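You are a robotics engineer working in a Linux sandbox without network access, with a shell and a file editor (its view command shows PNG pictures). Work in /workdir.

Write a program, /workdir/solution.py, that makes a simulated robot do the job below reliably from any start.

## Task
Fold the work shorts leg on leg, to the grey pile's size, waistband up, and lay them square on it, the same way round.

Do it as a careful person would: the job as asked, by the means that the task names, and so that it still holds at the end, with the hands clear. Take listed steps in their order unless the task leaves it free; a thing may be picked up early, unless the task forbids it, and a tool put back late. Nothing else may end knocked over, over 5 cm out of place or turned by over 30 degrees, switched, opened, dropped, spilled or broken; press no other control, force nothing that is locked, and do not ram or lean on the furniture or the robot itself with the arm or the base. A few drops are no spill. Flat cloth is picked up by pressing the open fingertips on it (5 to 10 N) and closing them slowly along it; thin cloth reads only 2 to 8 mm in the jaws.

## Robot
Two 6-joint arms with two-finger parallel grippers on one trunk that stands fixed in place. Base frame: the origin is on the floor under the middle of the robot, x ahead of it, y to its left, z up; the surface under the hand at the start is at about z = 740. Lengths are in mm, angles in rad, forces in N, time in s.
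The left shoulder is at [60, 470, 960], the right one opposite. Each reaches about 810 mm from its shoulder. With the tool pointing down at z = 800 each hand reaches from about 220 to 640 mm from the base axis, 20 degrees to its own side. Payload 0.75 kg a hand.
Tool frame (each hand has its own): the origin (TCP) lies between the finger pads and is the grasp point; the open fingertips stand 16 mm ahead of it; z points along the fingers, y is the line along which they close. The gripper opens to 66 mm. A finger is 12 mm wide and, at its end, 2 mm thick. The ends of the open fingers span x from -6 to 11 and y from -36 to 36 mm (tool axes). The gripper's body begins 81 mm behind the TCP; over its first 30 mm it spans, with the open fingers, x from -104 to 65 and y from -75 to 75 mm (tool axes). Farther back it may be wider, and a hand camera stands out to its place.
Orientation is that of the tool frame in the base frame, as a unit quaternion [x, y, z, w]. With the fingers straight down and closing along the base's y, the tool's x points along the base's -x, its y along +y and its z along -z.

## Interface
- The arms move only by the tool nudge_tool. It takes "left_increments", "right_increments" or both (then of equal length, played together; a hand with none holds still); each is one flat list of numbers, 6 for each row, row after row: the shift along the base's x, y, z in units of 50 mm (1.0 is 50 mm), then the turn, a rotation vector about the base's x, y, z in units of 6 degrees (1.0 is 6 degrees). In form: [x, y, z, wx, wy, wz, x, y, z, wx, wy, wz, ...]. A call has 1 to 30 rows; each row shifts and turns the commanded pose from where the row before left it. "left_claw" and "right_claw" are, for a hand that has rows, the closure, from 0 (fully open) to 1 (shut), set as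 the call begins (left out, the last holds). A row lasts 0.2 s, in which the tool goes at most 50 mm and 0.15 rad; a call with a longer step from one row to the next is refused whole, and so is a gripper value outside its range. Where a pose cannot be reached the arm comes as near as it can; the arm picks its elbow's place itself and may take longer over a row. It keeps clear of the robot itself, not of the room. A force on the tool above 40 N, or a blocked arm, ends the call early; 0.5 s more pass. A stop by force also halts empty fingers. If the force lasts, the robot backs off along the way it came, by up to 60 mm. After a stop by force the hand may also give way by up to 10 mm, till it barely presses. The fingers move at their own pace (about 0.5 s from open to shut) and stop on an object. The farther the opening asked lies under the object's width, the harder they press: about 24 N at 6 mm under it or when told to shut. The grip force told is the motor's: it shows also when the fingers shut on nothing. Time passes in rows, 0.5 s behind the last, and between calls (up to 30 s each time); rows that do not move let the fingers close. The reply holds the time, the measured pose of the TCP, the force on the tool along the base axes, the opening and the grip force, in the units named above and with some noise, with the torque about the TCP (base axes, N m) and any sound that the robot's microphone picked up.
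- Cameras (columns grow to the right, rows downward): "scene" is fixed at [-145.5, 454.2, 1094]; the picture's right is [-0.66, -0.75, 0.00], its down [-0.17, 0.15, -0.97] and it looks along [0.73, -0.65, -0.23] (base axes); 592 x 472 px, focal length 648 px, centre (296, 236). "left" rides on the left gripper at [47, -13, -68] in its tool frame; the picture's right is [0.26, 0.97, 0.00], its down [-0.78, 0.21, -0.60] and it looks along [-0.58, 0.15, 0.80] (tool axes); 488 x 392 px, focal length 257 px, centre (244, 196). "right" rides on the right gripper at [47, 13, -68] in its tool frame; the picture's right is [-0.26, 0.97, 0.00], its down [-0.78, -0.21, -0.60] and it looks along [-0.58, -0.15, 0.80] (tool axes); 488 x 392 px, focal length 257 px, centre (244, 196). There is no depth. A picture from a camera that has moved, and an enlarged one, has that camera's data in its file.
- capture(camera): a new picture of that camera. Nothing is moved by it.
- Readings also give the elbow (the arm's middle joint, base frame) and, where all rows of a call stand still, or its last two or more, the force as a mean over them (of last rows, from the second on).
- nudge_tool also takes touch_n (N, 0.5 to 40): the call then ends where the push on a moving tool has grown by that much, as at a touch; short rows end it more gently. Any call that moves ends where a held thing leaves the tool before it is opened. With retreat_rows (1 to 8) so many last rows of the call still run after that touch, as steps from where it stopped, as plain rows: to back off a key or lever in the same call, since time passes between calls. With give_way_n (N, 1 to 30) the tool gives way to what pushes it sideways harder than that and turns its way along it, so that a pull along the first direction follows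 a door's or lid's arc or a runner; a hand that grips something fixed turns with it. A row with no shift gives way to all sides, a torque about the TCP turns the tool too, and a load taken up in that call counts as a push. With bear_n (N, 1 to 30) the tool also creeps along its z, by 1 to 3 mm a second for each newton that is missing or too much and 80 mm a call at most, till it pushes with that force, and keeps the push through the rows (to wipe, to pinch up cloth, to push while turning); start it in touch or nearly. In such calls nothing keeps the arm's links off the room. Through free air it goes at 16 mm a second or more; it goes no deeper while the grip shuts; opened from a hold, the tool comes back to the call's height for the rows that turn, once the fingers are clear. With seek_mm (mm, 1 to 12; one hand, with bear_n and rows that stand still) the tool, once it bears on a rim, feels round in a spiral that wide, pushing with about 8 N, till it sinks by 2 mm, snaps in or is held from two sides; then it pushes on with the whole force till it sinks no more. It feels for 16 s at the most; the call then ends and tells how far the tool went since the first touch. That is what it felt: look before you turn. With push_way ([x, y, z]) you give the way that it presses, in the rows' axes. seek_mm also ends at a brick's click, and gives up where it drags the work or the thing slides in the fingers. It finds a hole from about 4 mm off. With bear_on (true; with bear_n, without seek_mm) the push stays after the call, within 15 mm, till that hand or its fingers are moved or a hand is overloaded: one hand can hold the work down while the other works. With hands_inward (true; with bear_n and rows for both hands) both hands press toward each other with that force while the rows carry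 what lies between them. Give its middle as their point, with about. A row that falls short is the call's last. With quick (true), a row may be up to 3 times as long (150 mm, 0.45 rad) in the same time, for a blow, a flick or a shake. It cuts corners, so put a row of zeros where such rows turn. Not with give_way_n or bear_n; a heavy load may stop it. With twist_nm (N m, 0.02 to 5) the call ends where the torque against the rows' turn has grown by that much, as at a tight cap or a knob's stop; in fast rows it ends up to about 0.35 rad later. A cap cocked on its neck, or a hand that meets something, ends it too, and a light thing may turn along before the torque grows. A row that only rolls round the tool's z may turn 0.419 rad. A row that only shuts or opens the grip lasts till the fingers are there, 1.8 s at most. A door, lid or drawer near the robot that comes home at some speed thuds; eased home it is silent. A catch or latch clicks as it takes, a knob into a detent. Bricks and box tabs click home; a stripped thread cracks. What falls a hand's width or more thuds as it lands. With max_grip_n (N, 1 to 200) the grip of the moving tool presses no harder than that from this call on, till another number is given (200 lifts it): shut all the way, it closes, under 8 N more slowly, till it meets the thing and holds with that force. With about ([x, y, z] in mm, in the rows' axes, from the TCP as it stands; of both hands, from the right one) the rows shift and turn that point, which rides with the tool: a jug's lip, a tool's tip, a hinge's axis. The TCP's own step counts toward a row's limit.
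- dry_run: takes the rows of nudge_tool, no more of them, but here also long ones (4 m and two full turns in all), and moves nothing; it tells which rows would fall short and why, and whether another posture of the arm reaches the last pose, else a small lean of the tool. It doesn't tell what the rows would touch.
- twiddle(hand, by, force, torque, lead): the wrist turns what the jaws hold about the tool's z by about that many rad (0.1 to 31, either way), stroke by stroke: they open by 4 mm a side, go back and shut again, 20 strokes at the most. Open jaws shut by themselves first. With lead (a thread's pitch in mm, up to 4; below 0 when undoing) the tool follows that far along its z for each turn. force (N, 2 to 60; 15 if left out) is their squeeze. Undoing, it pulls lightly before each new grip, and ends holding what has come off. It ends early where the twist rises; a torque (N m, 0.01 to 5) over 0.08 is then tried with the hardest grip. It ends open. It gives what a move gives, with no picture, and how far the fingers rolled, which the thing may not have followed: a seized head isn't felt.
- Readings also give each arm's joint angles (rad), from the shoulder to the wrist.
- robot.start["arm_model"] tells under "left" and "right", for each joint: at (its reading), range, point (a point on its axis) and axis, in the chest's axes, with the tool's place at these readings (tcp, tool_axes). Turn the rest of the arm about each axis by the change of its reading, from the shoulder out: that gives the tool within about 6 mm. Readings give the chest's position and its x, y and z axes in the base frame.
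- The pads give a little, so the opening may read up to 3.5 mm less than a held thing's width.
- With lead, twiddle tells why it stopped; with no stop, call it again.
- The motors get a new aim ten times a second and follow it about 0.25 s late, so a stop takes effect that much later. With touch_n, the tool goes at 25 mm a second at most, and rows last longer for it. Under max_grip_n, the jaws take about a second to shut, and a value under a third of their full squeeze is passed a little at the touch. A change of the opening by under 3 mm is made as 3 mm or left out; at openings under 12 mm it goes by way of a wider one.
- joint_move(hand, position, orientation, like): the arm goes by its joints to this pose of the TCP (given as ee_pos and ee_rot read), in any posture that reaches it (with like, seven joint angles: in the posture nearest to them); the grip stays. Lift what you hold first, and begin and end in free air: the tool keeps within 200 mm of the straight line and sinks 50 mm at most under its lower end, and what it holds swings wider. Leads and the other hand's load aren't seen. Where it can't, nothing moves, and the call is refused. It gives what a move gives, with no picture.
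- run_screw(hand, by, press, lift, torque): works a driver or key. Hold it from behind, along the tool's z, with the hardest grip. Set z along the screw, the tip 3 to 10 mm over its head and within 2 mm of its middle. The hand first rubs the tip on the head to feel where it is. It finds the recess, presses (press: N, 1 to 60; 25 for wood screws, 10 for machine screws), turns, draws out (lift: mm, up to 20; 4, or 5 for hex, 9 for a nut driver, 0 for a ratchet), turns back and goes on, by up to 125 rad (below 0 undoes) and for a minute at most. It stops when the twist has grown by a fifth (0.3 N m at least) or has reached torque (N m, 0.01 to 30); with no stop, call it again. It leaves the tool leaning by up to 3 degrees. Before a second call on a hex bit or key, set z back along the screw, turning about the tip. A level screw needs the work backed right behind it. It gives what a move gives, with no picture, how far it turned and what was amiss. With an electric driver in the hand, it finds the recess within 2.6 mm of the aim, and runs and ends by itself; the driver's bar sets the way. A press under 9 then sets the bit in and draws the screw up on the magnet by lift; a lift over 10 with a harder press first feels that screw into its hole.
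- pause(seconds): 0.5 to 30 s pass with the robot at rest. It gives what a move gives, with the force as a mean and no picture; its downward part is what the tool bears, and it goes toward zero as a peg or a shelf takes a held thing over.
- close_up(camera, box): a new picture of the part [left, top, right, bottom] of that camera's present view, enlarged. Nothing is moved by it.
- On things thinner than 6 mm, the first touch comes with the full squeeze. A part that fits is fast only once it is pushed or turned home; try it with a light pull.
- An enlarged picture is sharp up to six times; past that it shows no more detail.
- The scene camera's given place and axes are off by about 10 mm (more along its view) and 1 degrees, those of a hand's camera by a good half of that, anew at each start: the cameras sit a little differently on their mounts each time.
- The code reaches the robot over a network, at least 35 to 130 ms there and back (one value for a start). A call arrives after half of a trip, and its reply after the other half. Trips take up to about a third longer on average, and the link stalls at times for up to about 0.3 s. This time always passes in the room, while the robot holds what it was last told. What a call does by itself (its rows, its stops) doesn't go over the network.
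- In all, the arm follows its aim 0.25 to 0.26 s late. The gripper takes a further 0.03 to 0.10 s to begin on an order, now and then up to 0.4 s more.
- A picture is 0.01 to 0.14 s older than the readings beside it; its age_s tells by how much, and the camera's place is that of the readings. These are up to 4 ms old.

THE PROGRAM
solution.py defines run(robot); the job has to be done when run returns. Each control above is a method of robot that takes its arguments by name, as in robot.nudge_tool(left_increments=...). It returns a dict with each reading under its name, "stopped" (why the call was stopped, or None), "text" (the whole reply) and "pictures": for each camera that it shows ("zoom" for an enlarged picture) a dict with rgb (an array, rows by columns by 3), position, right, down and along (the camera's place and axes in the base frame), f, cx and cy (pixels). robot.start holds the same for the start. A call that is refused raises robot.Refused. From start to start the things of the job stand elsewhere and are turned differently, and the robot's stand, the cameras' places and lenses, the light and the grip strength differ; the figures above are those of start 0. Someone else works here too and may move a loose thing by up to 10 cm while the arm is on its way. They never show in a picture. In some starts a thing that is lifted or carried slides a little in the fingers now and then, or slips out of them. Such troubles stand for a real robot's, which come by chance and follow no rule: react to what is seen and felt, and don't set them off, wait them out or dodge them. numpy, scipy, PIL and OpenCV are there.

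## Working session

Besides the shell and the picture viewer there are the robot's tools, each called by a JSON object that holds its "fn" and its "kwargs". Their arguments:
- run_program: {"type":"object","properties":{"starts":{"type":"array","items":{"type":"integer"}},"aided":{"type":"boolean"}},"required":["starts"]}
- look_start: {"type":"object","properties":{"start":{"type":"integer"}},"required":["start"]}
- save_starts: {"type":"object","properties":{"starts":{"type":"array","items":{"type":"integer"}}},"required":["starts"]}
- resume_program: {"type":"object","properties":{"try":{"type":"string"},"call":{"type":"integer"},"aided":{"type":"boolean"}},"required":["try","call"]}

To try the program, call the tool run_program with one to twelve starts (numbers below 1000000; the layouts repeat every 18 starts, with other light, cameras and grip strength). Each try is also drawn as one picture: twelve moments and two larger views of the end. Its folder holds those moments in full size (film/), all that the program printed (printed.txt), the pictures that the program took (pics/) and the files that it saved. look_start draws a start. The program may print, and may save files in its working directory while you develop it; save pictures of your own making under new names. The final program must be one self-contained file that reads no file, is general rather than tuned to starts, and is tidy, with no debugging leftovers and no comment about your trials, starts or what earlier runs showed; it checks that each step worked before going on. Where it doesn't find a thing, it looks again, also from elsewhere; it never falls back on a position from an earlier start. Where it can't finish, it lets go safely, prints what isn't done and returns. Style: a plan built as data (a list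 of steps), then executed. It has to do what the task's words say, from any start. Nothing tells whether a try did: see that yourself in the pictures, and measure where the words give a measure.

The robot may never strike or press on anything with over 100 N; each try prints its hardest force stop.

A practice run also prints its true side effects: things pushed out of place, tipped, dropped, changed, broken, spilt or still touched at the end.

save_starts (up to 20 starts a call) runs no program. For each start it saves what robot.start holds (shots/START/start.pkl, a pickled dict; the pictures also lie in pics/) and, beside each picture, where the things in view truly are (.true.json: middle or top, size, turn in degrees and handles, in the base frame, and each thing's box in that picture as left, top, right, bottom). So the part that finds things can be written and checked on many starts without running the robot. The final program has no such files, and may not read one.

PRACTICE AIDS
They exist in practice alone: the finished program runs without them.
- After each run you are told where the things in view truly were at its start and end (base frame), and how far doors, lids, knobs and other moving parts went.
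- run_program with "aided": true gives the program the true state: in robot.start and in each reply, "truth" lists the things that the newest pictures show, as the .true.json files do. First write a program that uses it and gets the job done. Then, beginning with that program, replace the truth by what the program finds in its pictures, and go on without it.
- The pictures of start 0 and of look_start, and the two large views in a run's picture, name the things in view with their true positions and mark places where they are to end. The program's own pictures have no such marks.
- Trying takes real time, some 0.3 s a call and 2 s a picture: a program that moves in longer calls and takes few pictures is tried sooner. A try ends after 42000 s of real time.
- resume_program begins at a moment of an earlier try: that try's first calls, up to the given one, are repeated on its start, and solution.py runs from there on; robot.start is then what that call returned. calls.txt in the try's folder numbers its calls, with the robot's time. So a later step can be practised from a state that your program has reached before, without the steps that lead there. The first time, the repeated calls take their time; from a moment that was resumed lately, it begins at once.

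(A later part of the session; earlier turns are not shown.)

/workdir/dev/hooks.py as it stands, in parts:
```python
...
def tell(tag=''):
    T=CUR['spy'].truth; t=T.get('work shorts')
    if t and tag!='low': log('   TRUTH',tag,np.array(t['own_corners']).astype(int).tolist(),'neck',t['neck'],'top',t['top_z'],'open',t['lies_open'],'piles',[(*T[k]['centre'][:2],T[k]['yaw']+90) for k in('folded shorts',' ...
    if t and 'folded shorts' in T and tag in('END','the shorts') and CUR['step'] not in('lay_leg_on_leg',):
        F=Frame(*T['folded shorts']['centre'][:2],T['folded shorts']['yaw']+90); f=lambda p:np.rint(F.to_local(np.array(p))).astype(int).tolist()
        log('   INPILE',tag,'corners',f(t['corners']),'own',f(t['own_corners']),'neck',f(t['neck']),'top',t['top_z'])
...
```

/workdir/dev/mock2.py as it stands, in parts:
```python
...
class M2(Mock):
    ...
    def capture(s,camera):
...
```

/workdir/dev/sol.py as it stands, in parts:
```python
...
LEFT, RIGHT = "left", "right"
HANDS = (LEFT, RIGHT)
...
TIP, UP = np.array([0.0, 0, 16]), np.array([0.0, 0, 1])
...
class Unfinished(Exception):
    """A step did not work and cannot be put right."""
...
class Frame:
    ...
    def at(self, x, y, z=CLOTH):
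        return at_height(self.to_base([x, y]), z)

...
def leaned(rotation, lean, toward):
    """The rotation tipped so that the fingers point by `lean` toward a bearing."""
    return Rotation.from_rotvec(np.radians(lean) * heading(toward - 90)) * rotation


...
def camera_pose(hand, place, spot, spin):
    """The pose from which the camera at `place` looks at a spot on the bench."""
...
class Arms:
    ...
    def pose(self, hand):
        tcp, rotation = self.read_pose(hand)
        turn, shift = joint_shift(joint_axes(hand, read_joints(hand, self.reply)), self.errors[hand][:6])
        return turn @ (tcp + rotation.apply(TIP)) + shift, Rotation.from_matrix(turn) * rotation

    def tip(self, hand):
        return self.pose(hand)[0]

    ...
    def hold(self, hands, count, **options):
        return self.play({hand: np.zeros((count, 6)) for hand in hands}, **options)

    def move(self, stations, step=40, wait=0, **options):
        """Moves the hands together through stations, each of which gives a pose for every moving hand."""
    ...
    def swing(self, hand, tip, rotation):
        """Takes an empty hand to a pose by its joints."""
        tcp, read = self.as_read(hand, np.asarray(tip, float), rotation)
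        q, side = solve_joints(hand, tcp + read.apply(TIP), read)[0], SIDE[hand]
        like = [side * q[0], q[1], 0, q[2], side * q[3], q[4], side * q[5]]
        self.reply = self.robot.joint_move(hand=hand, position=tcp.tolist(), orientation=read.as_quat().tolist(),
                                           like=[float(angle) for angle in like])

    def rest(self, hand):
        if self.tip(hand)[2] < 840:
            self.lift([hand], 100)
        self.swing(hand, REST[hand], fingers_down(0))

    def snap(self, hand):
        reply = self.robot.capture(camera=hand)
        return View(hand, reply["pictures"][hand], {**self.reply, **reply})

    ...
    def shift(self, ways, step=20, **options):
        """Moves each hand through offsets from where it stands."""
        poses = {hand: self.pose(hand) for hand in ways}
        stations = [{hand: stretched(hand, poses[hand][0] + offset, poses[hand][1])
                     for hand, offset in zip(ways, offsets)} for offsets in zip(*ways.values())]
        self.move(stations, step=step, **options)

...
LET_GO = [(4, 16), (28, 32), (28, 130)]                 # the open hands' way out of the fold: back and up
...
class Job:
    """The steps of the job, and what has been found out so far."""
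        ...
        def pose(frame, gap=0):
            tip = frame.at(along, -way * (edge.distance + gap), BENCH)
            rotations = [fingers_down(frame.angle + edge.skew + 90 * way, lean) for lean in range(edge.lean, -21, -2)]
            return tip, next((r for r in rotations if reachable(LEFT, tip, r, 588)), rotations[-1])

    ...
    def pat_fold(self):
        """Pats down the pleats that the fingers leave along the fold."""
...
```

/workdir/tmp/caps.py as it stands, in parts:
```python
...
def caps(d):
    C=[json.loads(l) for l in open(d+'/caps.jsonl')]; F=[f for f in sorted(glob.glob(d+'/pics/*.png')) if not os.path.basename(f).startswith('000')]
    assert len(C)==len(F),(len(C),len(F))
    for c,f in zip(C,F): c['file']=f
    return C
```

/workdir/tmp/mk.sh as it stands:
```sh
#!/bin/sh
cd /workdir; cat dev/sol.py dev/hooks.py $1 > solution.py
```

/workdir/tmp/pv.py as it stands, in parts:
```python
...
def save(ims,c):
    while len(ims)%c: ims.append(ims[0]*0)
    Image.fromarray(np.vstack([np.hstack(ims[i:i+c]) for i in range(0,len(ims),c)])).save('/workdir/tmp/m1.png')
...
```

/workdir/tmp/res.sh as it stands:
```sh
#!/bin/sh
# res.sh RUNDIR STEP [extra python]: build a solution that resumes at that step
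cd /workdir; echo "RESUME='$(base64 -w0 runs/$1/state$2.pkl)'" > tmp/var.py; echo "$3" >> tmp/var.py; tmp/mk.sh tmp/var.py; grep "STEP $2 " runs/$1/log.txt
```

View /workdir/tmp/m2.png

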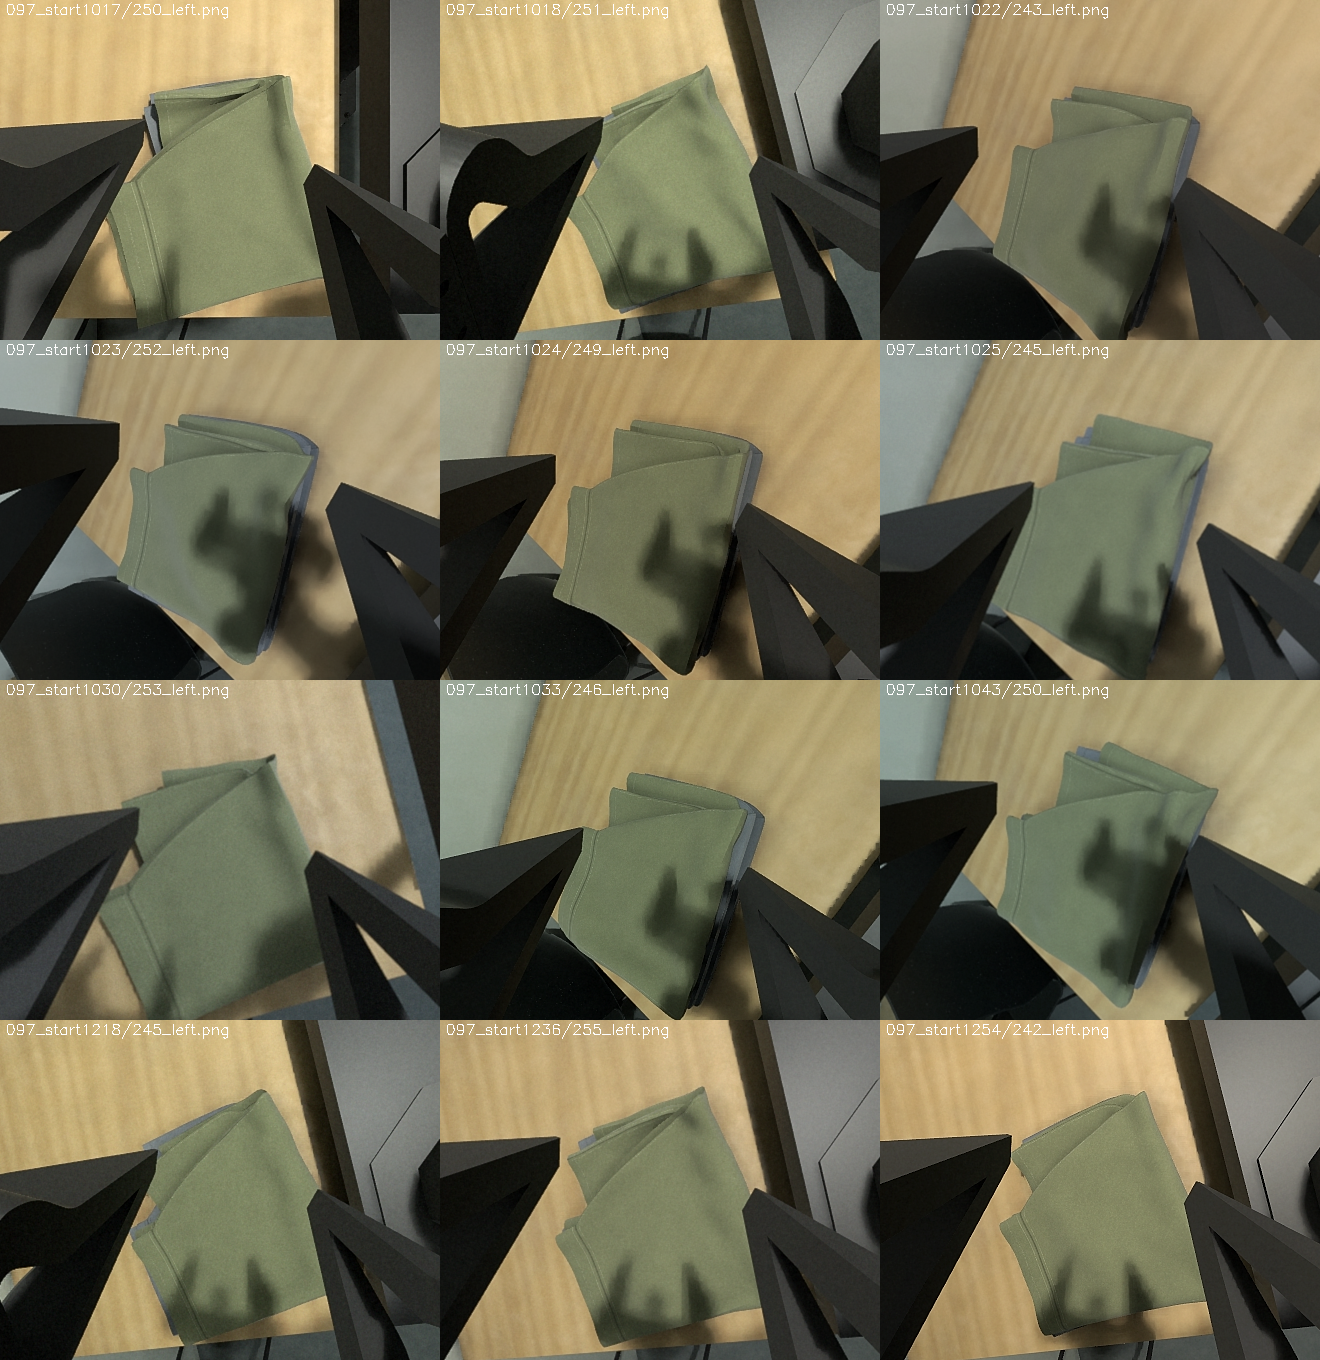

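```bash
cd /workdir; python3 tmp/ctr.py 097 | head -16; grep -E 'HALVED|PROBE' runs/097_*/log.txt | cut -c15-19,28-170 | tr -s ' '; sed -n '/STEP 9/,/STEP 11/p' runs/097_start1218/log.txt | grep -vE 'fit|TRUTH' | cut -c1-200; grep -B3 -A2 -iE 'force|over' runs/097_start1018/log.txt | cut -c1-220 | head -12
```

```text
017 (-138 -119) (-136  153) (  26 -142) (  39 -126) ( 142  156) ( 148  -34) 816.0
018 (-154 -129) (-132  152) ( -10 -150) (  52 -131) ( 132  138) ( 126  -48) 818.0
022 (-142 -124) (-132  156) (  29 -146) (  60 -124) ( 138  145) ( 126  -48) 811.0
023 (-147 -108) (-125  154) (  48 -148) (  64 -131) ( 135  128) ( 120  -63) 813.0
024 (-137 -123) (-127  161) (  35 -149) (  62 -135) ( 140  155) ( 154  -17) 808.0
025 (-148 -126) (-135  165) (  19 -162) (  67 -114) ( 123  160) ( 124  -24) 814.0
030 (-150 -125) (-135  152) (  -4 -163) (  61 -141) ( 137  156) ( 138  -26) 818.0
033 (-134 -116) (-129  158) (  63 -148) (  83 -119) ( 138  144) ( 137  -30) 805.0
043 (-154 -124) (-131  157) ( -11 -159) (  47 -137) ( 134  151) ( 137  -32) 816.0
218 (-152 -121) (-172  149) (  17 -128) (  72 -104) ( 110  172) ( 118  -11) 809.0
236 (-148 -120) (-136  152) (   6 -148) (  64 -125) ( 130  150) ( 128  -27) 817.0
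254 (-149 -106) (-126  167) (  45 -139) (  63 -130) ( 134  145) ( 125  -43) 806.0
    foldR foldL hem0 hem1 neck waist
mu  (-146 -120) (-135  156) (  22 -148) (  61 -126) ( 133  150) ( 132  -34)
sd  (   6    7) (  12    5) (  23    9) (  11   10) (   8   11) (  11   14)
(np.float64(0.92875), 2, np.float64(-3.0), np.float64(0.0))
1017/ PROBE hang waist [13, 0, -177] [-5, -26, -167] neck [39, -6, 13] hem [-82, -27, -244] [-62, 23, -263] span 397 w 4.9 3.0
1017/ HALVED (190,-22,45.4) [[1, -305], [24, -258], [483, -173], [471, -182]] neck [471. 2.] top 773.0
1017/ HALVED (280,-130,28.5) [[3, -306], [24, -245], [480, -183], [465, -192]] neck [471. -5.] top 773.0
1018/ PROBE hang waist [-9, 23, -173] [-12, -49, -178] neck [27, -7, 2] hem [-74, -35, -244] [-87, 31, -238] span 401 w 4.6 3.5
1018/ HALVED (190,-10,45.3) [[2, -294], [3, -302], [469, -178], [474, -198]] neck [469. -5.] top 776.0
1018/ HALVED (283,-131,26.5) [[8, -299], [9, -303], [465, -178], [467, -199]] neck [462. -4.] top 776.0
1022/ PROBE hang waist [-2, -4, -168] [-9, -35, -177] neck [30, 0, 9] hem [-62, -32, -244] [-73, 3, -247] span 403 w 4.8 6.1
1022/ HALVED (186,-15,41.9) [[1, -304], [10, -300], [478, -156], [477, -184]] neck [464. 12.] top 767.0
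1022/ HALVED (276,-127,28.2) [[6, -307], [14, -299], [472, -165], [470, -193]] neck [463. 3.] top 767.0
1023/ PROBE hang waist [-11, 20, -170] [-10, -62, -170] neck [25, -8, 8] hem [-67, -43, -249] [-91, 0, -239] span 402 w 4.8 3.6
1023/ HALVED (189,-4,45.0) [[4, -300], [2, -303], [467, -184], [477, -199]] neck [473. -6.] top 777.0
1023/ HALVED (271,-105,27.5) [[6, -307], [4, -308], [459, -192], [469, -206]] neck [467. -12.] top 775.0
1024/ PROBE hang waist [2, -4, -170] [-9, -41, -172] neck [35, 0, 9] hem [-58, -32, -240] [-75, -2, -247] span 401 w 4.4 6.8
1024/ HALVED (185,-12,42.1) [[10, -307], [13, -312], [479, -163], [476, -183]] neck [466. 11.] top 771.0
1024/ HALVED (275,-116,27.2) [[16, -308], [21, -313], [476, -169], [470, -189]] neck [465. 7.] top 771.0
1025/ PROBE hang waist [-2, 9, -179] [-6, -28, -170] neck [34, 4, 15] hem [-65, -18, -244] [-49, 31, -253] span 400 w 4.7 5.8
1025/ HALVED (185,7,44.2) [[2, -314], [11, -300], [473, -172], [476, -178]] neck [462. 15.] top 766.0
1025/ HALVED (293,-109,29.1) [[8, -314], [12, -297], [469, -186], [469, -194]] neck [469. 1.] top 763.0
1030/ PROBE hang waist [-9, 14, -179] [-4, -40, -158] neck [33, 1, 8] hem [-72, -42, -240] [-85, -13, -237] span 400 w 5.1 3.4
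1030/ HALVED (180,14,44.3) [[11, -307], [-1, -300], [469, -187], [479, -173]] neck [471. 8.] top 767.0
1030/ HALVED (286,-54,25.7) [[13, -307], [-2, -278], [459, -188], [468, -175]] neck [459. 8.] top 767.0
1033/ PROBE hang waist [-7, 18, -173] [-7, -38, -173] neck [33, 7, 7] hem [-71, -13, -246] [-72, 30, -245] span 403 w 5.2 3.9
1033/ HALVED (190,-20,42.3) [[0, -309], [2, -294], [467, -170], [471, -185]] neck [465. 7.] top 766.0
1033/ HALVED (274,-106,26.3) [[0, -310], [1, -294], [462, -173], [466, -190]] neck [457. 4.] top 764.0
1043/ PROBE hang waist [-4, 34, -174] [4, -36, -168] neck [35, 5, 12] hem [-78, -18, -248] [-83, 20, -240] span 402 w 4.6 3.4
1043/ HALVED (191,10,44.6) [[9, -300], [4, -299], [461, -168], [476, -173]] neck [466. 18.] top 776.0
1043/ HALVED (293,-102,28.2) [[15, -307], [10, -302], [462, -177], [473, -183]] neck [463. 10.] top 773.0
1218/ PROBE hang waist [-13, 8, -181] [-6, -37, -160] neck [30, 5, 7] hem [-58, -45, -247] [-85, -18, -246] span 405 w 6.0 6.0
1218/ HALVED (185,-16,45.4) [[3, -308], [-5, -306], [467, -196], [477, -183]] neck [470. 1.] top 770.0
1218/ HALVED (284,-127,26.3) [[13, -314], [2, -309], [463, -199], [472, -187]] neck [461. -2.] top 768.0
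1236/ PROBE hang waist [-11, 17, -189] [0, -39, -159] neck [27, -3, 0] hem [-68, -42, -243] [-53, 55, -247] span 403 w 4.9 3.5
1236/ HALVED (188,-18,45.2) [[10, -301], [-3, -292], [469, -194], [478, -175]] neck [471. -0.] top 772.0
1236/ HALVED (285,-133,26.7) [[15, -302], [1, -292], [460, -197], [471, -178]] neck [463. -3.] top 772.0
1254/ PROBE hang waist [-4, 7, -171] [-2, -40, -169] neck [29, 0, 13] hem [-75, -37, -241] [-89, 5, -244] span 401 w 4.8 5.5
1254/ HALVED (187,-11,44.3) [[2, -305], [2, -305], [471, -177], [477, -186]] neck [468. 5.] top 770.0
1254/ HALVED (283,-126,26.3) [[7, -313], [7, -312], [465, -187], [469, -195]] neck [462. -2.] top 770.0
STEP 9 pinch_fold_line after call 139
#140 t=213 j  l [331.7 468.3 994.8] F=[ 4. -0.  0.] w=66.0 g=0.1 
#141 t=216 j  r [ 557.2 -160.  1032.6] F=[-3. -2. -1.] w=66.0 g=0.0 
   LOCATED green (283,-131,27.5) guess (284,-127,26.3)
   EDGE (0, 1, (-150, -20), 480.0) 469.97543624824095
   EDGE (1, 1, (np.float64(199.97543624824095), np.float64(289.97543624824095)), 0) -19.717728665919108
   EDGE (1, -1, (np.float64(179.97543624824095), np.float64(244.97543624824095)), -283) -275.210968402317
#143 t=220 j  r [ 574.3 -243.3  845.8] F=[-8. -1.  0.] w=66.0 g=0.0 
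#144 t=222 j  l [481.5 -84.3 841.7] F=[-4.  6.  1.] w=66.0 g=0.2 
   SIGHT pinch_fold_line True 134 0.98 0.92
#146 t=224 n left_claw=0.0 l [488.6 -87.9 799. ] F=[-1.  1.  2.] w=66.0 g=0.1 r [ 578.8 -241.7  794.9] F=[-4. -0.  1.] w=66.0 g=0.0 
#147 t=225 n  l [486.1 -86.1 758.1] F=[-4.  4.  2.] w=66.0 g=0.1 r [ 579.3 -241.8  762.3] F=[-1. -1.  1.] w=66.0 g=0.1 
   settled r want [ 578.4 -242.2  760. ] err [0.9 0.4 2.3] [-0.  -0.2  0.3] l want [487.3 -87.5 760. ] err [-1.2  1.5 -1.9] [ 0.3  0.1 -0.2]
   lowered True
#148 t=228 n bear_n=18 l [493.7 -96.2 747.3] F=[-6.  7. 18.] w=65.8 g=0.2 r [ 584.2 -239.7  749.4] F=[-5. -3. 18.] w=66.0 g=0.0 roll=-0.1 M=-0.26 roll=-0.7 M=0.54 
#149 t=229 n bear_n=18 l [494.9 -97.5 747.4] F=[-6.  8. 18.] w=65.8 g=0.0 r [ 585.1 -239.3  749. ] F=[-9. -3. 17.] w=66.0 g=0.0 roll=-0.6 M=0.11 roll=-0.1 M=0.10 
#150 t=232 n left_claw=1,bear_n=18,max_grip_n=19 l [499.  -98.1 748.1] F=[-1.  3. 18.] w=8.3 g=15.2 r [ 589.3 -238.   750. ] F=[-5. -1. 18.] w=11.2 g=16.6 roll=-0.4 M=0.04 roll=-1.3 M=-0.14 
#151 t=233 n left_claw=1,max_grip_n=18 l [499.2 -98.1 748.1] F=[-2.  2. 18.] w=8.3 g=17.4 r [ 589.3 -238.   750. ] F=[-3. -2. 18.] w=11.2 g=17.0 
#152 t=234 n left_claw=1,max_grip_n=200 l [499.2 -98.2 748.1] F=[-2.  2. 17.] w=8.1 g=17.5 r [ 589.2 -237.9  750. ] F=[-4. -1. 19.] w=11.2 g=17.8 
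#153 t=235 n  l [489.2 -86.2 748.9] F=[ 6. -8.  2.] w=7.8 g=16.8 r [ 575.5 -241.9  760.1] F=[ 6.  2. -2.] w=8.6 g=22.1 
#154 t=237 n  l [494.4 -93.9 771.2] F=[ 2. -2. -3.] w=7.5 g=16.1 r [ 585.2 -239.5  784.1] F=[ 1. -0. -3.] w=8.3 g=21.5 
#155 t=238 n left_claw=1,max_grip_n=18 l [494.5 -95.3 774. ] F=[ 0.  0. -3.] w=7.3 g=19.6 r [ 585.6 -239.6  784.8] F=[ 1. -0. -2.] w=8.3 g=21.4 
#156 t=239 n left_claw=1,max_grip_n=200 l [494.6 -95.4 774.5] F=[-1. -0. -2.] w=7.3 g=20.0 r [ 585.8 -239.5  785.2] F=[ 1.  1. -2.] w=8.3 g=22.2 
   PICKED [7.3, 8.3]
   GRIPS {'left': -36.0, 'right': np.float64(-215.4932397363979)} {'right': np.float64(-10.0), 'left': np.float64(0.0)}
STEP 10 lay_on_pile after call 156
#157 t=242 n  l [ 501.  -105.5 1045.1] F=[ 0.  0. -4.] w=7.3 g=19.4 r [ 598.2 -246.6 1055. ] F=[ 2.  1. -2.] w=8.3 g=20.9 
#158 t=243 n left_claw=1,max_grip_n=18 l [ 501.1 -105.2 1046.1] F=[ 5. -5. -1.] w=7.3 g=19.6 r [ 598.4 -246.7 1056.1] F=[ 1.  1. -3.] w=8.3 g=20.9 
#159 t=244 n left_claw=1,max_grip_n=200 l [ 501.1 -105.1 1046.5] F=[ 4. -6. -0.] w=7.3 g=19.5 r [ 598.3 -246.9 1056.5] F=[ 1.  0. -3.] w=8.1 g=21.1 
#160 t=248 n  l [ 539.8  227.1 1065.8] F=[ 4. -3. -0.] w=7.0 g=19.1 r [ 548.1   54.4 1049.9] F=[-4. -3. -3.] w=8.1 g=21.5 
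#161 t=249 n  l [ 540.4  231.1 1031.1] F=[ 8. -6.  2.] w=7.0 g=19.2 r [ 553.8   56.9 1037.8] F=[-3. -2. -2.] w=8.1 g=20.7 
#162 t=249 n  l [ 541.5  231.1 1037.7] F=[ 8. -5.  2.] w=7.0 g=19.5 r [ 555.2   55.1 1035.8] F=[ 2.  6. -0.] w=8.1 g=21.2 
   settled l want [ 541.6  231.4 1039. ] err [-0.  -0.3 -1.3] [ 0.2  0.3 -0.2] r want [ 556.3   52.5 1039. ] err [-1.1  2.7 -3.2] [0.  0.6 0. ]
#163 t=251 n  l [ 541.6  231.1 1039.7] F=[ 5. -5.  0.] w=7.0 g=19.3 r [ 555.3   55.2 1035.3] F=[2. 5. 0.] w=8.1 g=21.2 
   INPILE the shorts corners [[104, -146], [151, -154], [217, 119], [117, 123]] own [[104, -146], [141, -144], [156, -64], [191, -61]] neck [207, 120] top 1076.0
#166 t=258 n  l [307.1 247.1 837.9] F=[ 3. -6. -1.] w=7.0 g=19.2 r [321.8  63.5 822.9] F=[ 1.  8. -0.] w=7.8 g=20.4 
#167 t=259 n  l [286.6 244.3 792.4] F=[ 3. -2.  4.] w=7.3 g=19.4 r [303.5  63.7 800.4] F=[0. 3. 2.] w=7.8 g=20.9 
#168 t=260 n  r [300.9  64.1 792.5] F=[-0.  1.  6.] w=8.1 g=20.9 
   settled l want [282.7 243.2 790. ] err [3.8 1.2 2. ] [-0.2 -0.4  0. ] r want [297.3  65.8 790. ] err [ 3.5 -1.7  2.5] [ 0.2 -0.1 -0.6]
#169 t=266 n left_claw=0.7 l [283.3 247.8 788.8] F=[ 1. -0.  1.] w=19.5 g=0.6 r [300.1  62.5 788.1] F=[-0. -1.  2.] w=20.0 g=0.3 
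#170 t=269 n  l [255.3 250.5 910.5] F=[-1. -0. -2.] w=19.2 g=0.1 r [271.9  54.  898.4] F=[ 0. -0. -2.] w=20.0 g=0.1 
#171 t=270 n left_claw=0 l [254.2 250.  912.1] F=[ 0.  0. -3.] w=65.8 g=0.1 r [271.8  54.7 900.6] F=[ 1.  4. -1.] w=66.0 g=0.0 
#172 t=272 j  r [ 331.4 -399.5  995.1] F=[4. 0. 0.] w=66.0 g=0.2 
   INPILE END corners [[-151, -121], [71, -105], [110, 171], [-171, 149]] own [[17, -128], [71, -105], [114, -29], [118, -12]] neck [110, 171] top 813.0
STEP 11 pat_fold after call 173
   settled l want [360.5 501.9 752. ] err [ 0.1 -0.1  0.1] [ 0.1  0.1 -0.1]
   lowered True
#136 t=208 n bear_n=2 l [360.3 501.7 745.4] F=[ 1. -0.  1.] w=65.5 g=0.1 roll=-0.1 M=-0.08 
#137 t=214 n bear_n=2 l [386.8 357.1 746.2] F=[ 2. -1. -1.] w=65.5 g=0.1 roll=-0.3 M=-0.08 stopped in row 24 (left hand): the force on the tool passed its limit at 40 N (the readings are from after the stop); the command
#138 t=216 n bear_n=2 l [390.6 311.3 746.2] F=[-3.  6.  7.] w=65.5 g=0.2 roll=0.2 M=0.12 
#139 t=218 n  l [386.4 328.3 850.6] F=[-1. -1. -2.] w=65.5 g=0.1 
--
   fit green 990 (385,141,-0.7) 0.96
   LOCATED green (385,141,-0.7) guess (393,147,3.6)
   TRUTH  [[396, -7, 773], [457, 16, 785], [511, 109, 774], [526, 104, 804]] neck [519.0, 290.0, 781.0] top 818.0 open 0.31 piles [(397.0, 143.0, 3.0), (394.0, 149.0, 3.0)]
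   SEAT (8,6,4.2) extent [[-150.0, -145.0], [134.0, 157.0]] overhang 10.0
STEP 13 return_pile after call 196
```

```bash
cd /workdir; cat > tmp/pat.py <<'E'
import re,ast,glob,sys,numpy as np
R=[]
for d in sorted(sum([glob.glob('runs/%s_*'%a) for a in sys.argv[1:]],[])):
    L=open(d+'/log.txt').read(); m=re.findall(r'INPILE END corners (\[.*\]) own (\[.*\]) neck (\[.*\]) top (\S+)',L)
    if not m or 'FAIL' in L: continue
    row=[]
    for x in m:
        c,o,n=[np.array(ast.literal_eval(y),float) for y in x[:3]]
        back=c[np.argsort(c[:,0])[:2]]; back=back[np.argsort(back[:,1])]
        row+=[back[0,0],back[1,0],n[0],float(x[3])]
    R.append(row); print(d[-4:],*['%5.0f'%v for v in row])
R=np.array(R); print('mu  ',*['%5.0f'%v for v in R.mean(0)]); print('sd  ',*['%5.0f'%v for v in R.std(0)])
E
python3 tmp/pat.py 097; python3 tmp/pat.py 072 | tail -2;  python3 tmp/pat.py 056 | tail -2; python3 tmp/pat.py 082 | tail -2; for r in 056 072 082; do grep -E '^(LET_GO|FOLDED_LENGTH|SEAM_AT|FOLD_SLANT|LAY_HEIGHT)' $(ls -d runs/${r}_* | head -1)/solution.py | cut -c1-60; done; python3 - <<'E'
import json,glob
L=[json.loads(l) for l in open('/workdir/runs/097_start1018/caps.jsonl')]
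for t in L[-1]['truth']:
    if 'shorts' in t['name']: print(t)
E
```

```text
1017  -136  -137   141   818  -137  -137   141   816  -138  -136   142   816
1018  -152  -133   130   821  -153  -133   130   818  -154  -132   132   818
1022  -142  -133   137   816  -142  -134   137   811  -142  -132   138   811
1023  -148  -123   137   815  -148  -124   137   813  -147  -125   135   813
1024  -140  -128   140   809  -140  -128   140   808  -137  -127   140   808
1025  -151  -133   126   815  -150  -133   126   814  -148  -135   123   814
1030  -149  -123   137   819  -150  -136   136   818  -150  -135   137   818
1033  -136  -127   139   805  -136  -127   139   805  -134  -129   138   805
1043  -153  -130   133   820  -155  -132   133   816  -154  -131   134   816
1218  -151  -171   110   813  -152  -171   110   811  -152  -172   110   809
1236  -149  -128   130   823  -151  -136   130   817  -148  -136   130   817
1254  -143  -125   135   814  -149  -127   135   806  -149  -126   134   806
mu    -146  -133   133   816  -147  -135   133   813  -146  -135   133   813
sd       6    12     8     5     6    12     8     4     6    12     8     4
mu    -128  -118   138   812  -127  -118   139   812
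sd       8     7     7     6     8     7     7     6
mu    -134  -129   134   812  -133  -129   134   812
sd       8     6     7     4     8     6     7     4
mu    -133  -129   137   810  -130  -128   138   810
sd       7     6     4     5     9     6     4     5
FOLDED_LENGTH = 268.0   # waistband to the second fold
SEAM_AT, WAIST_AT, FOLD_SLANT = 149.0, 138.0, 3.0
FOLDED_LENGTH = 265.0   # waistband to the second fold
FOLD_SLANT, PICK_LEAN = 3.0, 38                         # th
SEAM_AT, WAIST_AT = 148.0, 135.0                        # wh
LAY_HEIGHT = 18.0                                       # th
LET_GO = [(4, 16), (28, 32), (28, 130)]                 # th
FOLDED_LENGTH = 270.0   # waistband to the second fold
FOLD_SLANT, PICK_LEAN = 3.0, 38                         # th
SEAM_AT, WAIST_AT = 148.0, 131.0                        # wh
LAY_HEIGHT = 18.0                                       # th
LET_GO = [(4, 16), (28, 32), (28, 130)]                 # th
{'name': 'work shorts', 'centre': [337.0, 512.0, 785.0], 'corners': [[244.0, 343.0, 772.0], [447.0, 380.0, 785.0], [474.0, 660.0, 782.0], [212.0, 623.0, 793.0]], 'top_z': 818.0, 'own_corners': [[390.0, 350.0, 773.0], [447.0, 380.0, 785.0], [489.0, 480.0, 774.0], [504.0, 476.0, 803.0]], 'lies_open': 0.31, 'neck': [474.0, 660.0, 782.0]}
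{'name': 'folded shorts', 'centre': [371.0, 499.0, 764.0], 'size': [317.0, 278.0, 16.0], 'yaw': -79.0, 'tilt': 0, 'foot_top_z': [756.0, 772.0]}
{'name': 'folded shorts', 'centre': [368.0, 497.0, 748.0], 'size': [317.0, 278.0, 16.0], 'yaw': -80.0, 'tilt': 0, 'foot_top_z': [740.0, 756.0]}
```

```bash
cd /workdir; cat > tmp/e_rel.py <<'E'
def lay(self):
    arms,pile=self.arms,self.pile
    def look(): arms.snap(LEFT); tell('END')
    look(); arms.robot.capture(camera='scene')
    arms.hold(HANDS,2,claw=C1); look()
    arms.shift({hand:[up*UP-back*pile.ahead for back,up in LET_GO] for hand in HANDS},step=14,claw=C2)
    look(); arms.robot.capture(camera='scene'); raise Unfinished('x')
Job.lay_on_pile=lay
Job.withdraw=lambda s:None
C1=C2=0.7
E
tmp/res.sh 097_start1218 10 "$(cat tmp/e_rel.py)"; sed -n 166,171p runs/097_start1218/calls.txt
```

```text
STEP 10 lay_on_pile after call 156
166 257.6 s nudge_tool
167 259.4 s nudge_tool
168 260.2 s nudge_tool
169 265.9 s nudge_tool
170 268.9 s nudge_tool
171 270.1 s nudge_tool
```

{"fn": "resume_program", "kwargs": {"try": "097_start1218", "call": 168, "aided": true}}

```text
start 1218: the program ran to its end; ended at 270 s after 8 calls; force stops 0; side effects: shorts pile was pushed out of place; picture: runs/098_start1218/film.png
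truly, at the start (base frame, mm): work shorts middle [423.0, -50.0, 743.0], its own corners (two of the hem, then the upper outer ends) [[185.0, -367.0, 746.0], [185.0, 267.0, 746.0], [665.0, 148.0, 747.0], [664.0, -245.0, 750.0]], the middle of its top edge [665.0, -50.0, 743.0], 100% lying open; scrap tray middle [280.0, -470.0, 756.0], turned -90.0 degrees; folded shorts middle [374.0, 437.0, 764.0], turned -93.0 degrees
truly, at the end (base frame, mm): work shorts middle [353.0, 171.0, 781.0], its own corners (two of the hem, then the upper outer ends) [[424.0, 13.0, 781.0], [476.0, 41.0, 784.0], [512.0, 120.0, 774.0], [514.0, 136.0, 794.0]], the middle of its top edge [491.0, 319.0, 773.0], 32% lying open; folded shorts middle [397.0, 138.0, 764.0], turned -85.0 degrees; folded shorts middle [392.0, 145.0, 748.0], turned -86.0 degrees
FAIL lay the shorts on the pile x
```

```bash
cd /workdir; cp dev/sol.py solution.py; d=$(ls -d runs/* | tail -1); grep -vE 'TRUTH' $d/log.txt | cut -c1-190; cat > tmp/pics.py <<'E'
import sys,glob,numpy as np
from PIL import Image,ImageDraw
F=[f for d in sys.argv[1:] for f in sorted(glob.glob(d+'/pics/*.png') if not d.endswith('png') else [d])]
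n=3; M=Image.new('RGB',(488*n,392*((len(F)+n-1)//n)))
for i,f in enumerate(F):
    a=np.array(Image.open(f).convert('RGB').resize((488,392))).astype(float); im=Image.fromarray(np.clip(a*170/np.percentile(a,88),0,255).astype('u1')); ImageDraw.Draw(im).text((3,3),f[5:]); M.paste(im,(488*(i%n),392*(i//n)))
M.save('/workdir/tmp/m1.png')
E
python3 tmp/pics.py $d
```

```text
START 7 None
STEP 10 lay_on_pile after call 0
   INPILE END corners [[-125, -126], [76, -107], [137, 163], [-126, 147]] own [[18, -131], [76, -107], [131, -37], [139, -20]] neck [137, 163] top 827.0
#3 t=266 n left_claw=0.7 l [283.2 247.8 788.7] F=[ 0. -1.  2.] w=19.5 g=0.4 r [299.9  62.7 788. ] F=[ 0. -0.  2.] w=20.0 g=0.4 
   INPILE END corners [[-130, -127], [76, -108], [138, 164], [-132, 151]] own [[18, -131], [76, -108], [131, -37], [140, -20]] neck [138, 163] top 821.0
#5 t=269 n left_claw=0.7 l [254.8 250.1 910.6] F=[ 0.  1. -2.] w=19.2 g=0.0 r [272.5  54.  898.2] F=[ 1.  1. -2.] w=20.0 g=0.1 
   INPILE END corners [[-154, -121], [70, -104], [110, 172], [-174, 153]] own [[16, -127], [70, -104], [113, -28], [116, -12]] neck [109, 172] top 809.0
FAIL x
   INPILE END corners [[-154, -121], [70, -104], [110, 172], [-174, 153]] own [[16, -127], [70, -104], [113, -28], [116, -12]] neck [109, 172] top 809.0
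HOME (378,440,-4.3) (398,140,4.7)
```

View /workdir/tmp/m1.png

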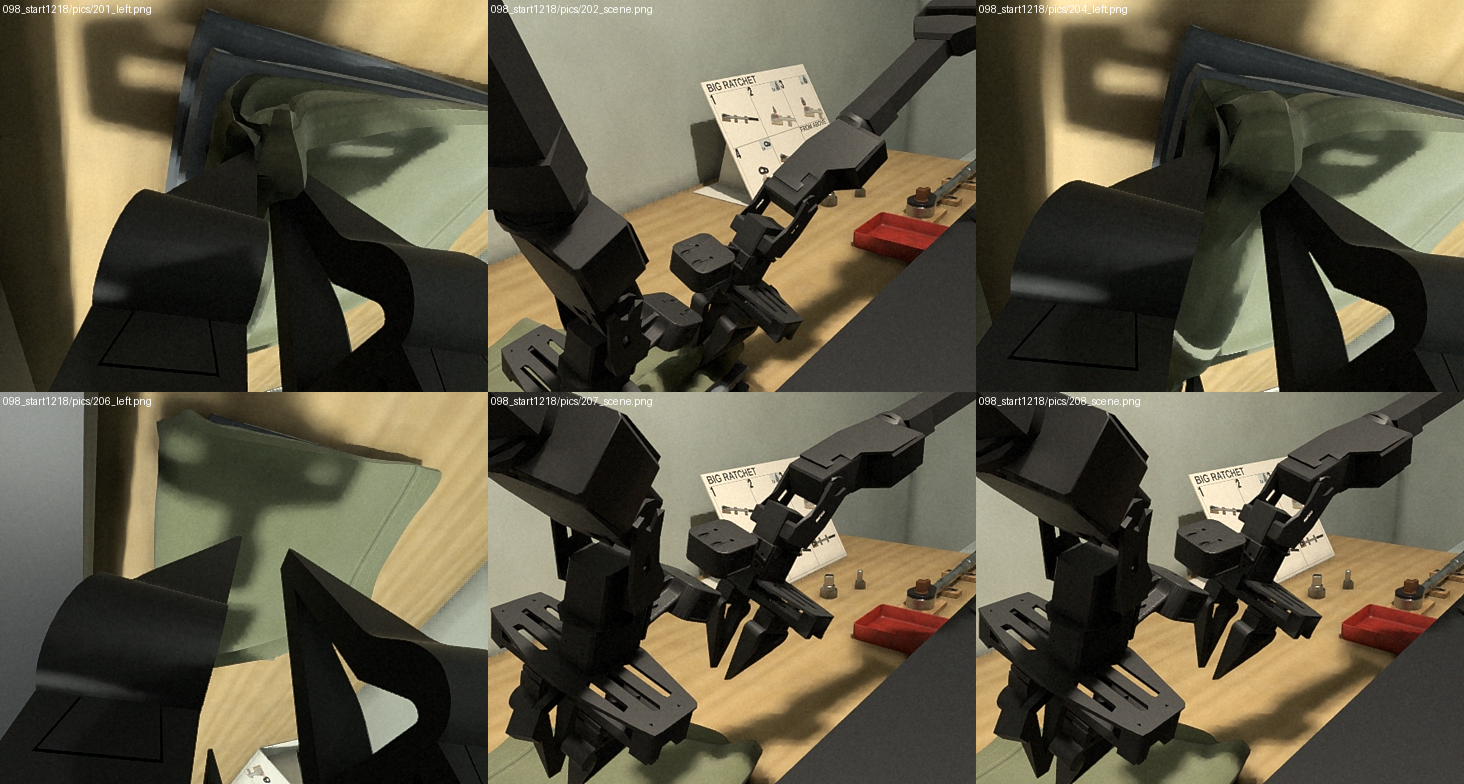

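```bash
cd /workdir; tmp/res.sh 097_start1218 10 "$(cat tmp/e_rel.py); C1=C2=0.5"
```

```text
STEP 10 lay_on_pile after call 156
```

{"fn": "resume_program", "kwargs": {"try": "097_start1218", "call": 168, "aided": true}}

```text
start 1218: the program ran to its end; ended at 265 s after 8 calls; force stops 0; side effects: shorts pile was pushed out of place; picture: runs/099_start1218/film.png
truly, at the start (base frame, mm): work shorts middle [423.0, -50.0, 743.0], its own corners (two of the hem, then the upper outer ends) [[185.0, -367.0, 746.0], [185.0, 267.0, 746.0], [665.0, 148.0, 747.0], [664.0, -245.0, 750.0]], the middle of its top edge [665.0, -50.0, 743.0], 100% lying open; scrap tray middle [280.0, -470.0, 756.0], turned -90.0 degrees; folded shorts middle [374.0, 437.0, 764.0], turned -93.0 degrees
truly, at the end (base frame, mm): work shorts middle [372.0, 169.0, 783.0], its own corners (two of the hem, then the upper outer ends) [[427.0, 9.0, 779.0], [482.0, 37.0, 783.0], [531.0, 113.0, 773.0], [538.0, 130.0, 791.0]], the middle of its top edge [519.0, 312.0, 775.0], 30% lying open; folded shorts middle [397.0, 138.0, 764.0], turned -85.0 degrees; folded shorts middle [392.0, 145.0, 748.0], turned -86.0 degrees
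FAIL lay the shorts on the pile x
```

```bash
cd /workdir; tmp/res.sh 097_start1218 10 "$(cat tmp/e_rel.py); C1=0.6; C2=0.35; LET_GO=[(4,16),(38,34),(38,130)]"
```

```text
STEP 10 lay_on_pile after call 156
```

{"fn": "resume_program", "kwargs": {"try": "097_start1218", "call": 168, "aided": true}}

```text
start 1218: the program ran to its end; ended at 265 s after 8 calls; force stops 0; side effects: shorts pile was pushed out of place; picture: runs/100_start1218/film.png
truly, at the start (base frame, mm): work shorts middle [423.0, -50.0, 743.0], its own corners (two of the hem, then the upper outer ends) [[185.0, -367.0, 746.0], [185.0, 267.0, 746.0], [665.0, 148.0, 747.0], [664.0, -245.0, 750.0]], the middle of its top edge [665.0, -50.0, 743.0], 100% lying open; scrap tray middle [280.0, -470.0, 756.0], turned -90.0 degrees; folded shorts middle [374.0, 437.0, 764.0], turned -93.0 degrees
truly, at the end (base frame, mm): work shorts middle [372.0, 169.0, 783.0], its own corners (two of the hem, then the upper outer ends) [[427.0, 9.0, 779.0], [482.0, 37.0, 783.0], [531.0, 113.0, 773.0], [538.0, 130.0, 791.0]], the middle of its top edge [519.0, 312.0, 775.0], 30% lying open; folded shorts middle [397.0, 138.0, 764.0], turned -85.0 degrees; folded shorts middle [392.0, 145.0, 748.0], turned -86.0 degrees
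FAIL lay the shorts on the pile x
```

```bash
cd /workdir; cp dev/sol.py solution.py; for d in $(ls -d runs/* | tail -2); do grep -E 'INPILE|^#' $d/log.txt | cut -c1-190 | sed -n 2,5p; done; python3 tmp/pics.py $(for d in $(ls -d runs/* | tail -2); do ls $d/pics/*left.png; done)
```

```text
#3 t=262 n left_claw=0.5 l [283.6 248.1 788.7] F=[ 1. -1.  2.] w=33.3 g=0.7 r [300.5  63.  788.7] F=[1. 0. 1.] w=33.0 g=0.0 
   INPILE END corners [[-134, -123], [76, -108], [138, 164], [-138, 152]] own [[19, -131], [76, -108], [131, -37], [140, -20]] neck [137, 163] top 820.0
#5 t=265 n left_claw=0.5 l [254.2 249.5 910.6] F=[ 0.  1. -2.] w=33.3 g=0.0 r [272.7  54.4 898.4] F=[ 1.  1. -2.] w=33.0 g=0.1 
   INPILE END corners [[-136, -124], [76, -108], [138, 164], [-140, 150]] own [[19, -131], [76, -108], [131, -37], [140, -20]] neck [137, 163] top 821.0
#3 t=262 n left_claw=0.6 l [283.6 247.8 788.9] F=[ 1. -2.  2.] w=26.3 g=0.7 r [300.5  63.1 788.9] F=[1. 0. 1.] w=26.0 g=0.0 
   INPILE END corners [[-134, -123], [76, -108], [138, 164], [-134, 151]] own [[19, -131], [76, -108], [131, -37], [140, -20]] neck [137, 163] top 820.0
#5 t=265 n left_claw=0.35 l [245.5 249.  911.2] F=[ 0.  1. -2.] w=43.2 g=0.0 r [262.5  53.6 898.3] F=[ 1.  1. -2.] w=42.9 g=0.1 
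   INPILE END corners [[-135, -124], [76, -108], [138, 164], [-139, 151]] own [[19, -131], [76, -108], [131, -37], [140, -20]] neck [137, 163] top 822.0
```

View /workdir/tmp/m1.png

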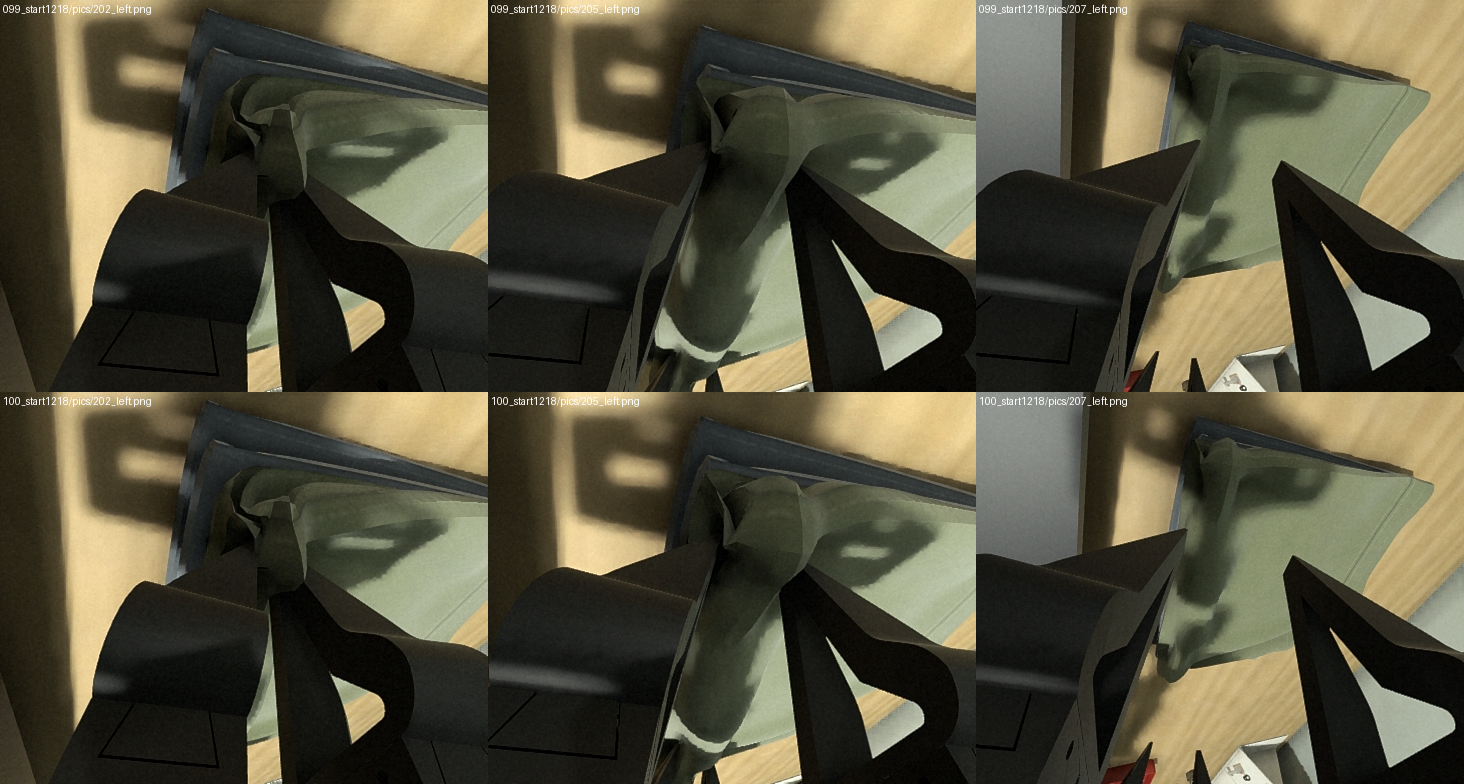

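```bash
cd /workdir; cat > tmp/e_rel.py <<'E'
def lay(self):
    arms,pile=self.arms,self.pile
    def look(): arms.snap(LEFT); tell('END')
    if TILT:
        st={h:(arms.tip(h)+RISE*UP+AHEAD*pile.ahead,leaned(arms.pose(h)[1],TILT,pile.angle)) for h in HANDS}
        arms.move([st],step=10); log('   TILT',[np.degrees((st[h][1]*arms.pose(h)[1].inv()).magnitude()) for h in HANDS])
    arms.hold(HANDS,2,claw=C1)
    arms.shift({hand:[up*UP-back*pile.ahead for back,up in LET_GO] for hand in HANDS},step=14,claw=C2)
    arms.hold(HANDS,1,claw=0); look()
    if PAT:
        arms.rest(RIGHT); self.pat_fold()
    arms.swing(LEFT,*camera_pose(LEFT,pile.at(-80,300,930),pile.at(-60,0),pile.angle+90)); look()
    raise Unfinished('x')
Job.lay_on_pile=lay
Job.withdraw=lambda s:None
C1=C2=0.7; TILT=0; RISE=3; AHEAD=0; PAT=0
E
tmp/res.sh 097_start1218 10 "$(cat tmp/e_rel.py); C1=C2=0.55; TILT=24; LET_GO=[(12,16),(34,36),(34,130)]; PAT=1"
```

```text
STEP 10 lay_on_pile after call 156
```

{"fn": "resume_program", "kwargs": {"try": "097_start1218", "call": 168, "aided": true}}

```text
start 1218: the program ran to its end; ended at 290 s after 21 calls; force stops 0; side effects: shorts pile was pushed out of place; picture: runs/101_start1218/film.png
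truly, at the start (base frame, mm): work shorts middle [423.0, -50.0, 743.0], its own corners (two of the hem, then the upper outer ends) [[185.0, -367.0, 746.0], [185.0, 267.0, 746.0], [665.0, 148.0, 747.0], [664.0, -245.0, 750.0]], the middle of its top edge [665.0, -50.0, 743.0], 100% lying open; scrap tray middle [280.0, -470.0, 756.0], turned -90.0 degrees; folded shorts middle [374.0, 437.0, 764.0], turned -93.0 degrees
truly, at the end (base frame, mm): work shorts middle [370.0, 169.0, 783.0], its own corners (two of the hem, then the upper outer ends) [[426.0, 8.0, 778.0], [481.0, 36.0, 783.0], [531.0, 113.0, 773.0], [537.0, 130.0, 792.0]], the middle of its top edge [517.0, 312.0, 775.0], 31% lying open; folded shorts middle [397.0, 138.0, 764.0], turned -85.0 degrees; folded shorts middle [392.0, 145.0, 748.0], turned -86.0 degrees; scrap tray middle [280.0, -470.0, 756.0], turned -90.0 degrees; worn gear middle [305.0, -610.0, 782.0], turned -90.0 degrees; ratchet cover middle [305.0, -623.0, 780.0], turned -90.0 degrees; worn pawl middle [305.0, -642.0, 778.0], turned -90.0 degrees; new gear middle [500.0, -580.0, 765.0], turned -70.0 degrees; new pawl middle [469.0, -669.0, 761.0], turned -55.0 degrees
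FAIL lay the shorts on the pile x
```

```bash
cd /workdir; tmp/res.sh 097_start1218 10 "$(cat tmp/e_rel.py); C1=C2=0.58; LET_GO=[(4,14),(32,28),(32,130)]; PAT=1"
```

```text
STEP 10 lay_on_pile after call 156
```

{"fn": "resume_program", "kwargs": {"try": "097_start1218", "call": 168, "aided": true}}

```text
start 1218: the program ran to its end; ended at 289 s after 19 calls; force stops 0; side effects: shorts pile was pushed out of place; picture: runs/102_start1218/film.png
truly, at the start (base frame, mm): work shorts middle [423.0, -50.0, 743.0], its own corners (two of the hem, then the upper outer ends) [[185.0, -367.0, 746.0], [185.0, 267.0, 746.0], [665.0, 148.0, 747.0], [664.0, -245.0, 750.0]], the middle of its top edge [665.0, -50.0, 743.0], 100% lying open; scrap tray middle [280.0, -470.0, 756.0], turned -90.0 degrees; folded shorts middle [374.0, 437.0, 764.0], turned -93.0 degrees
truly, at the end (base frame, mm): work shorts middle [365.0, 169.0, 783.0], its own corners (two of the hem, then the upper outer ends) [[426.0, 9.0, 779.0], [481.0, 37.0, 783.0], [526.0, 116.0, 774.0], [529.0, 132.0, 793.0]], the middle of its top edge [508.0, 315.0, 774.0], 31% lying open; folded shorts middle [397.0, 138.0, 764.0], turned -85.0 degrees; folded shorts middle [392.0, 145.0, 748.0], turned -86.0 degrees; scrap tray middle [280.0, -470.0, 756.0], turned -90.0 degrees; worn gear middle [305.0, -610.0, 782.0], turned -90.0 degrees; ratchet cover middle [305.0, -623.0, 780.0], turned -90.0 degrees; worn pawl middle [305.0, -642.0, 778.0], turned -90.0 degrees; new gear middle [500.0, -580.0, 765.0], turned -70.0 degrees; new pawl middle [469.0, -669.0, 761.0], turned -55.0 degrees
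FAIL lay the shorts on the pile x
```

```bash
cd /workdir; cp dev/sol.py solution.py; for d in $(ls -d runs/* | tail -2); do grep -E 'INPILE|TILT|SHORT|stopped|CRASH|Error|FAIL' $d/log.txt | cut -c1-190 | uniq; done; python3 tmp/pics.py $(for d in $(ls -d runs/* | tail -2); do ls $d/pics/*.png; done)
```

```text
#1 t=261 n  l [285.3 243.1 792.6] F=[ 0. -2.  3.] w=7.0 g=19.3 r [299.9  64.9 793.1] F=[-0.  1.  3.] w=7.8 g=20.6  SHORT left hand out of reach, approached as far as the arm can: row 3 (row 
   TILT [np.float64(14.208426553516768), np.float64(8.607292788568992)]
#3 t=268 n left_claw=0.55 l [278.5 247.3 793.5] F=[ 1. -2. -2.] w=29.9 g=0.2 r [299.4  62.5 789.4] F=[-0. -1.  2.] w=29.9 g=0.2  SHORT right hand out of reach, approached as far as the arm c
   INPILE END corners [[-131, -125], [76, -108], [135, 164], [-140, 150]] own [[18, -132], [76, -108], [131, -37], [139, -20]] neck [135, 163] top 822.0
   INPILE END corners [[-130, -126], [75, -109], [135, 164], [-152, 146]] own [[18, -132], [75, -109], [131, -37], [139, -20]] neck [135, 163] top 819.0
FAIL x
   INPILE END corners [[-130, -126], [75, -109], [135, 164], [-152, 146]] own [[18, -132], [75, -109], [131, -37], [139, -20]] neck [135, 163] top 819.0
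   INPILE END corners [[-137, -125], [76, -108], [126, 167], [-139, 154]] own [[18, -131], [76, -108], [127, -33], [132, -18]] neck [126, 167] top 823.0
   INPILE END corners [[-136, -124], [75, -108], [126, 167], [-152, 144]] own [[18, -131], [75, -108], [127, -33], [131, -17]] neck [126, 167] top 822.0
FAIL x
   INPILE END corners [[-136, -124], [75, -108], [126, 167], [-152, 144]] own [[18, -131], [75, -108], [127, -33], [131, -17]] neck [126, 167] top 822.0
```

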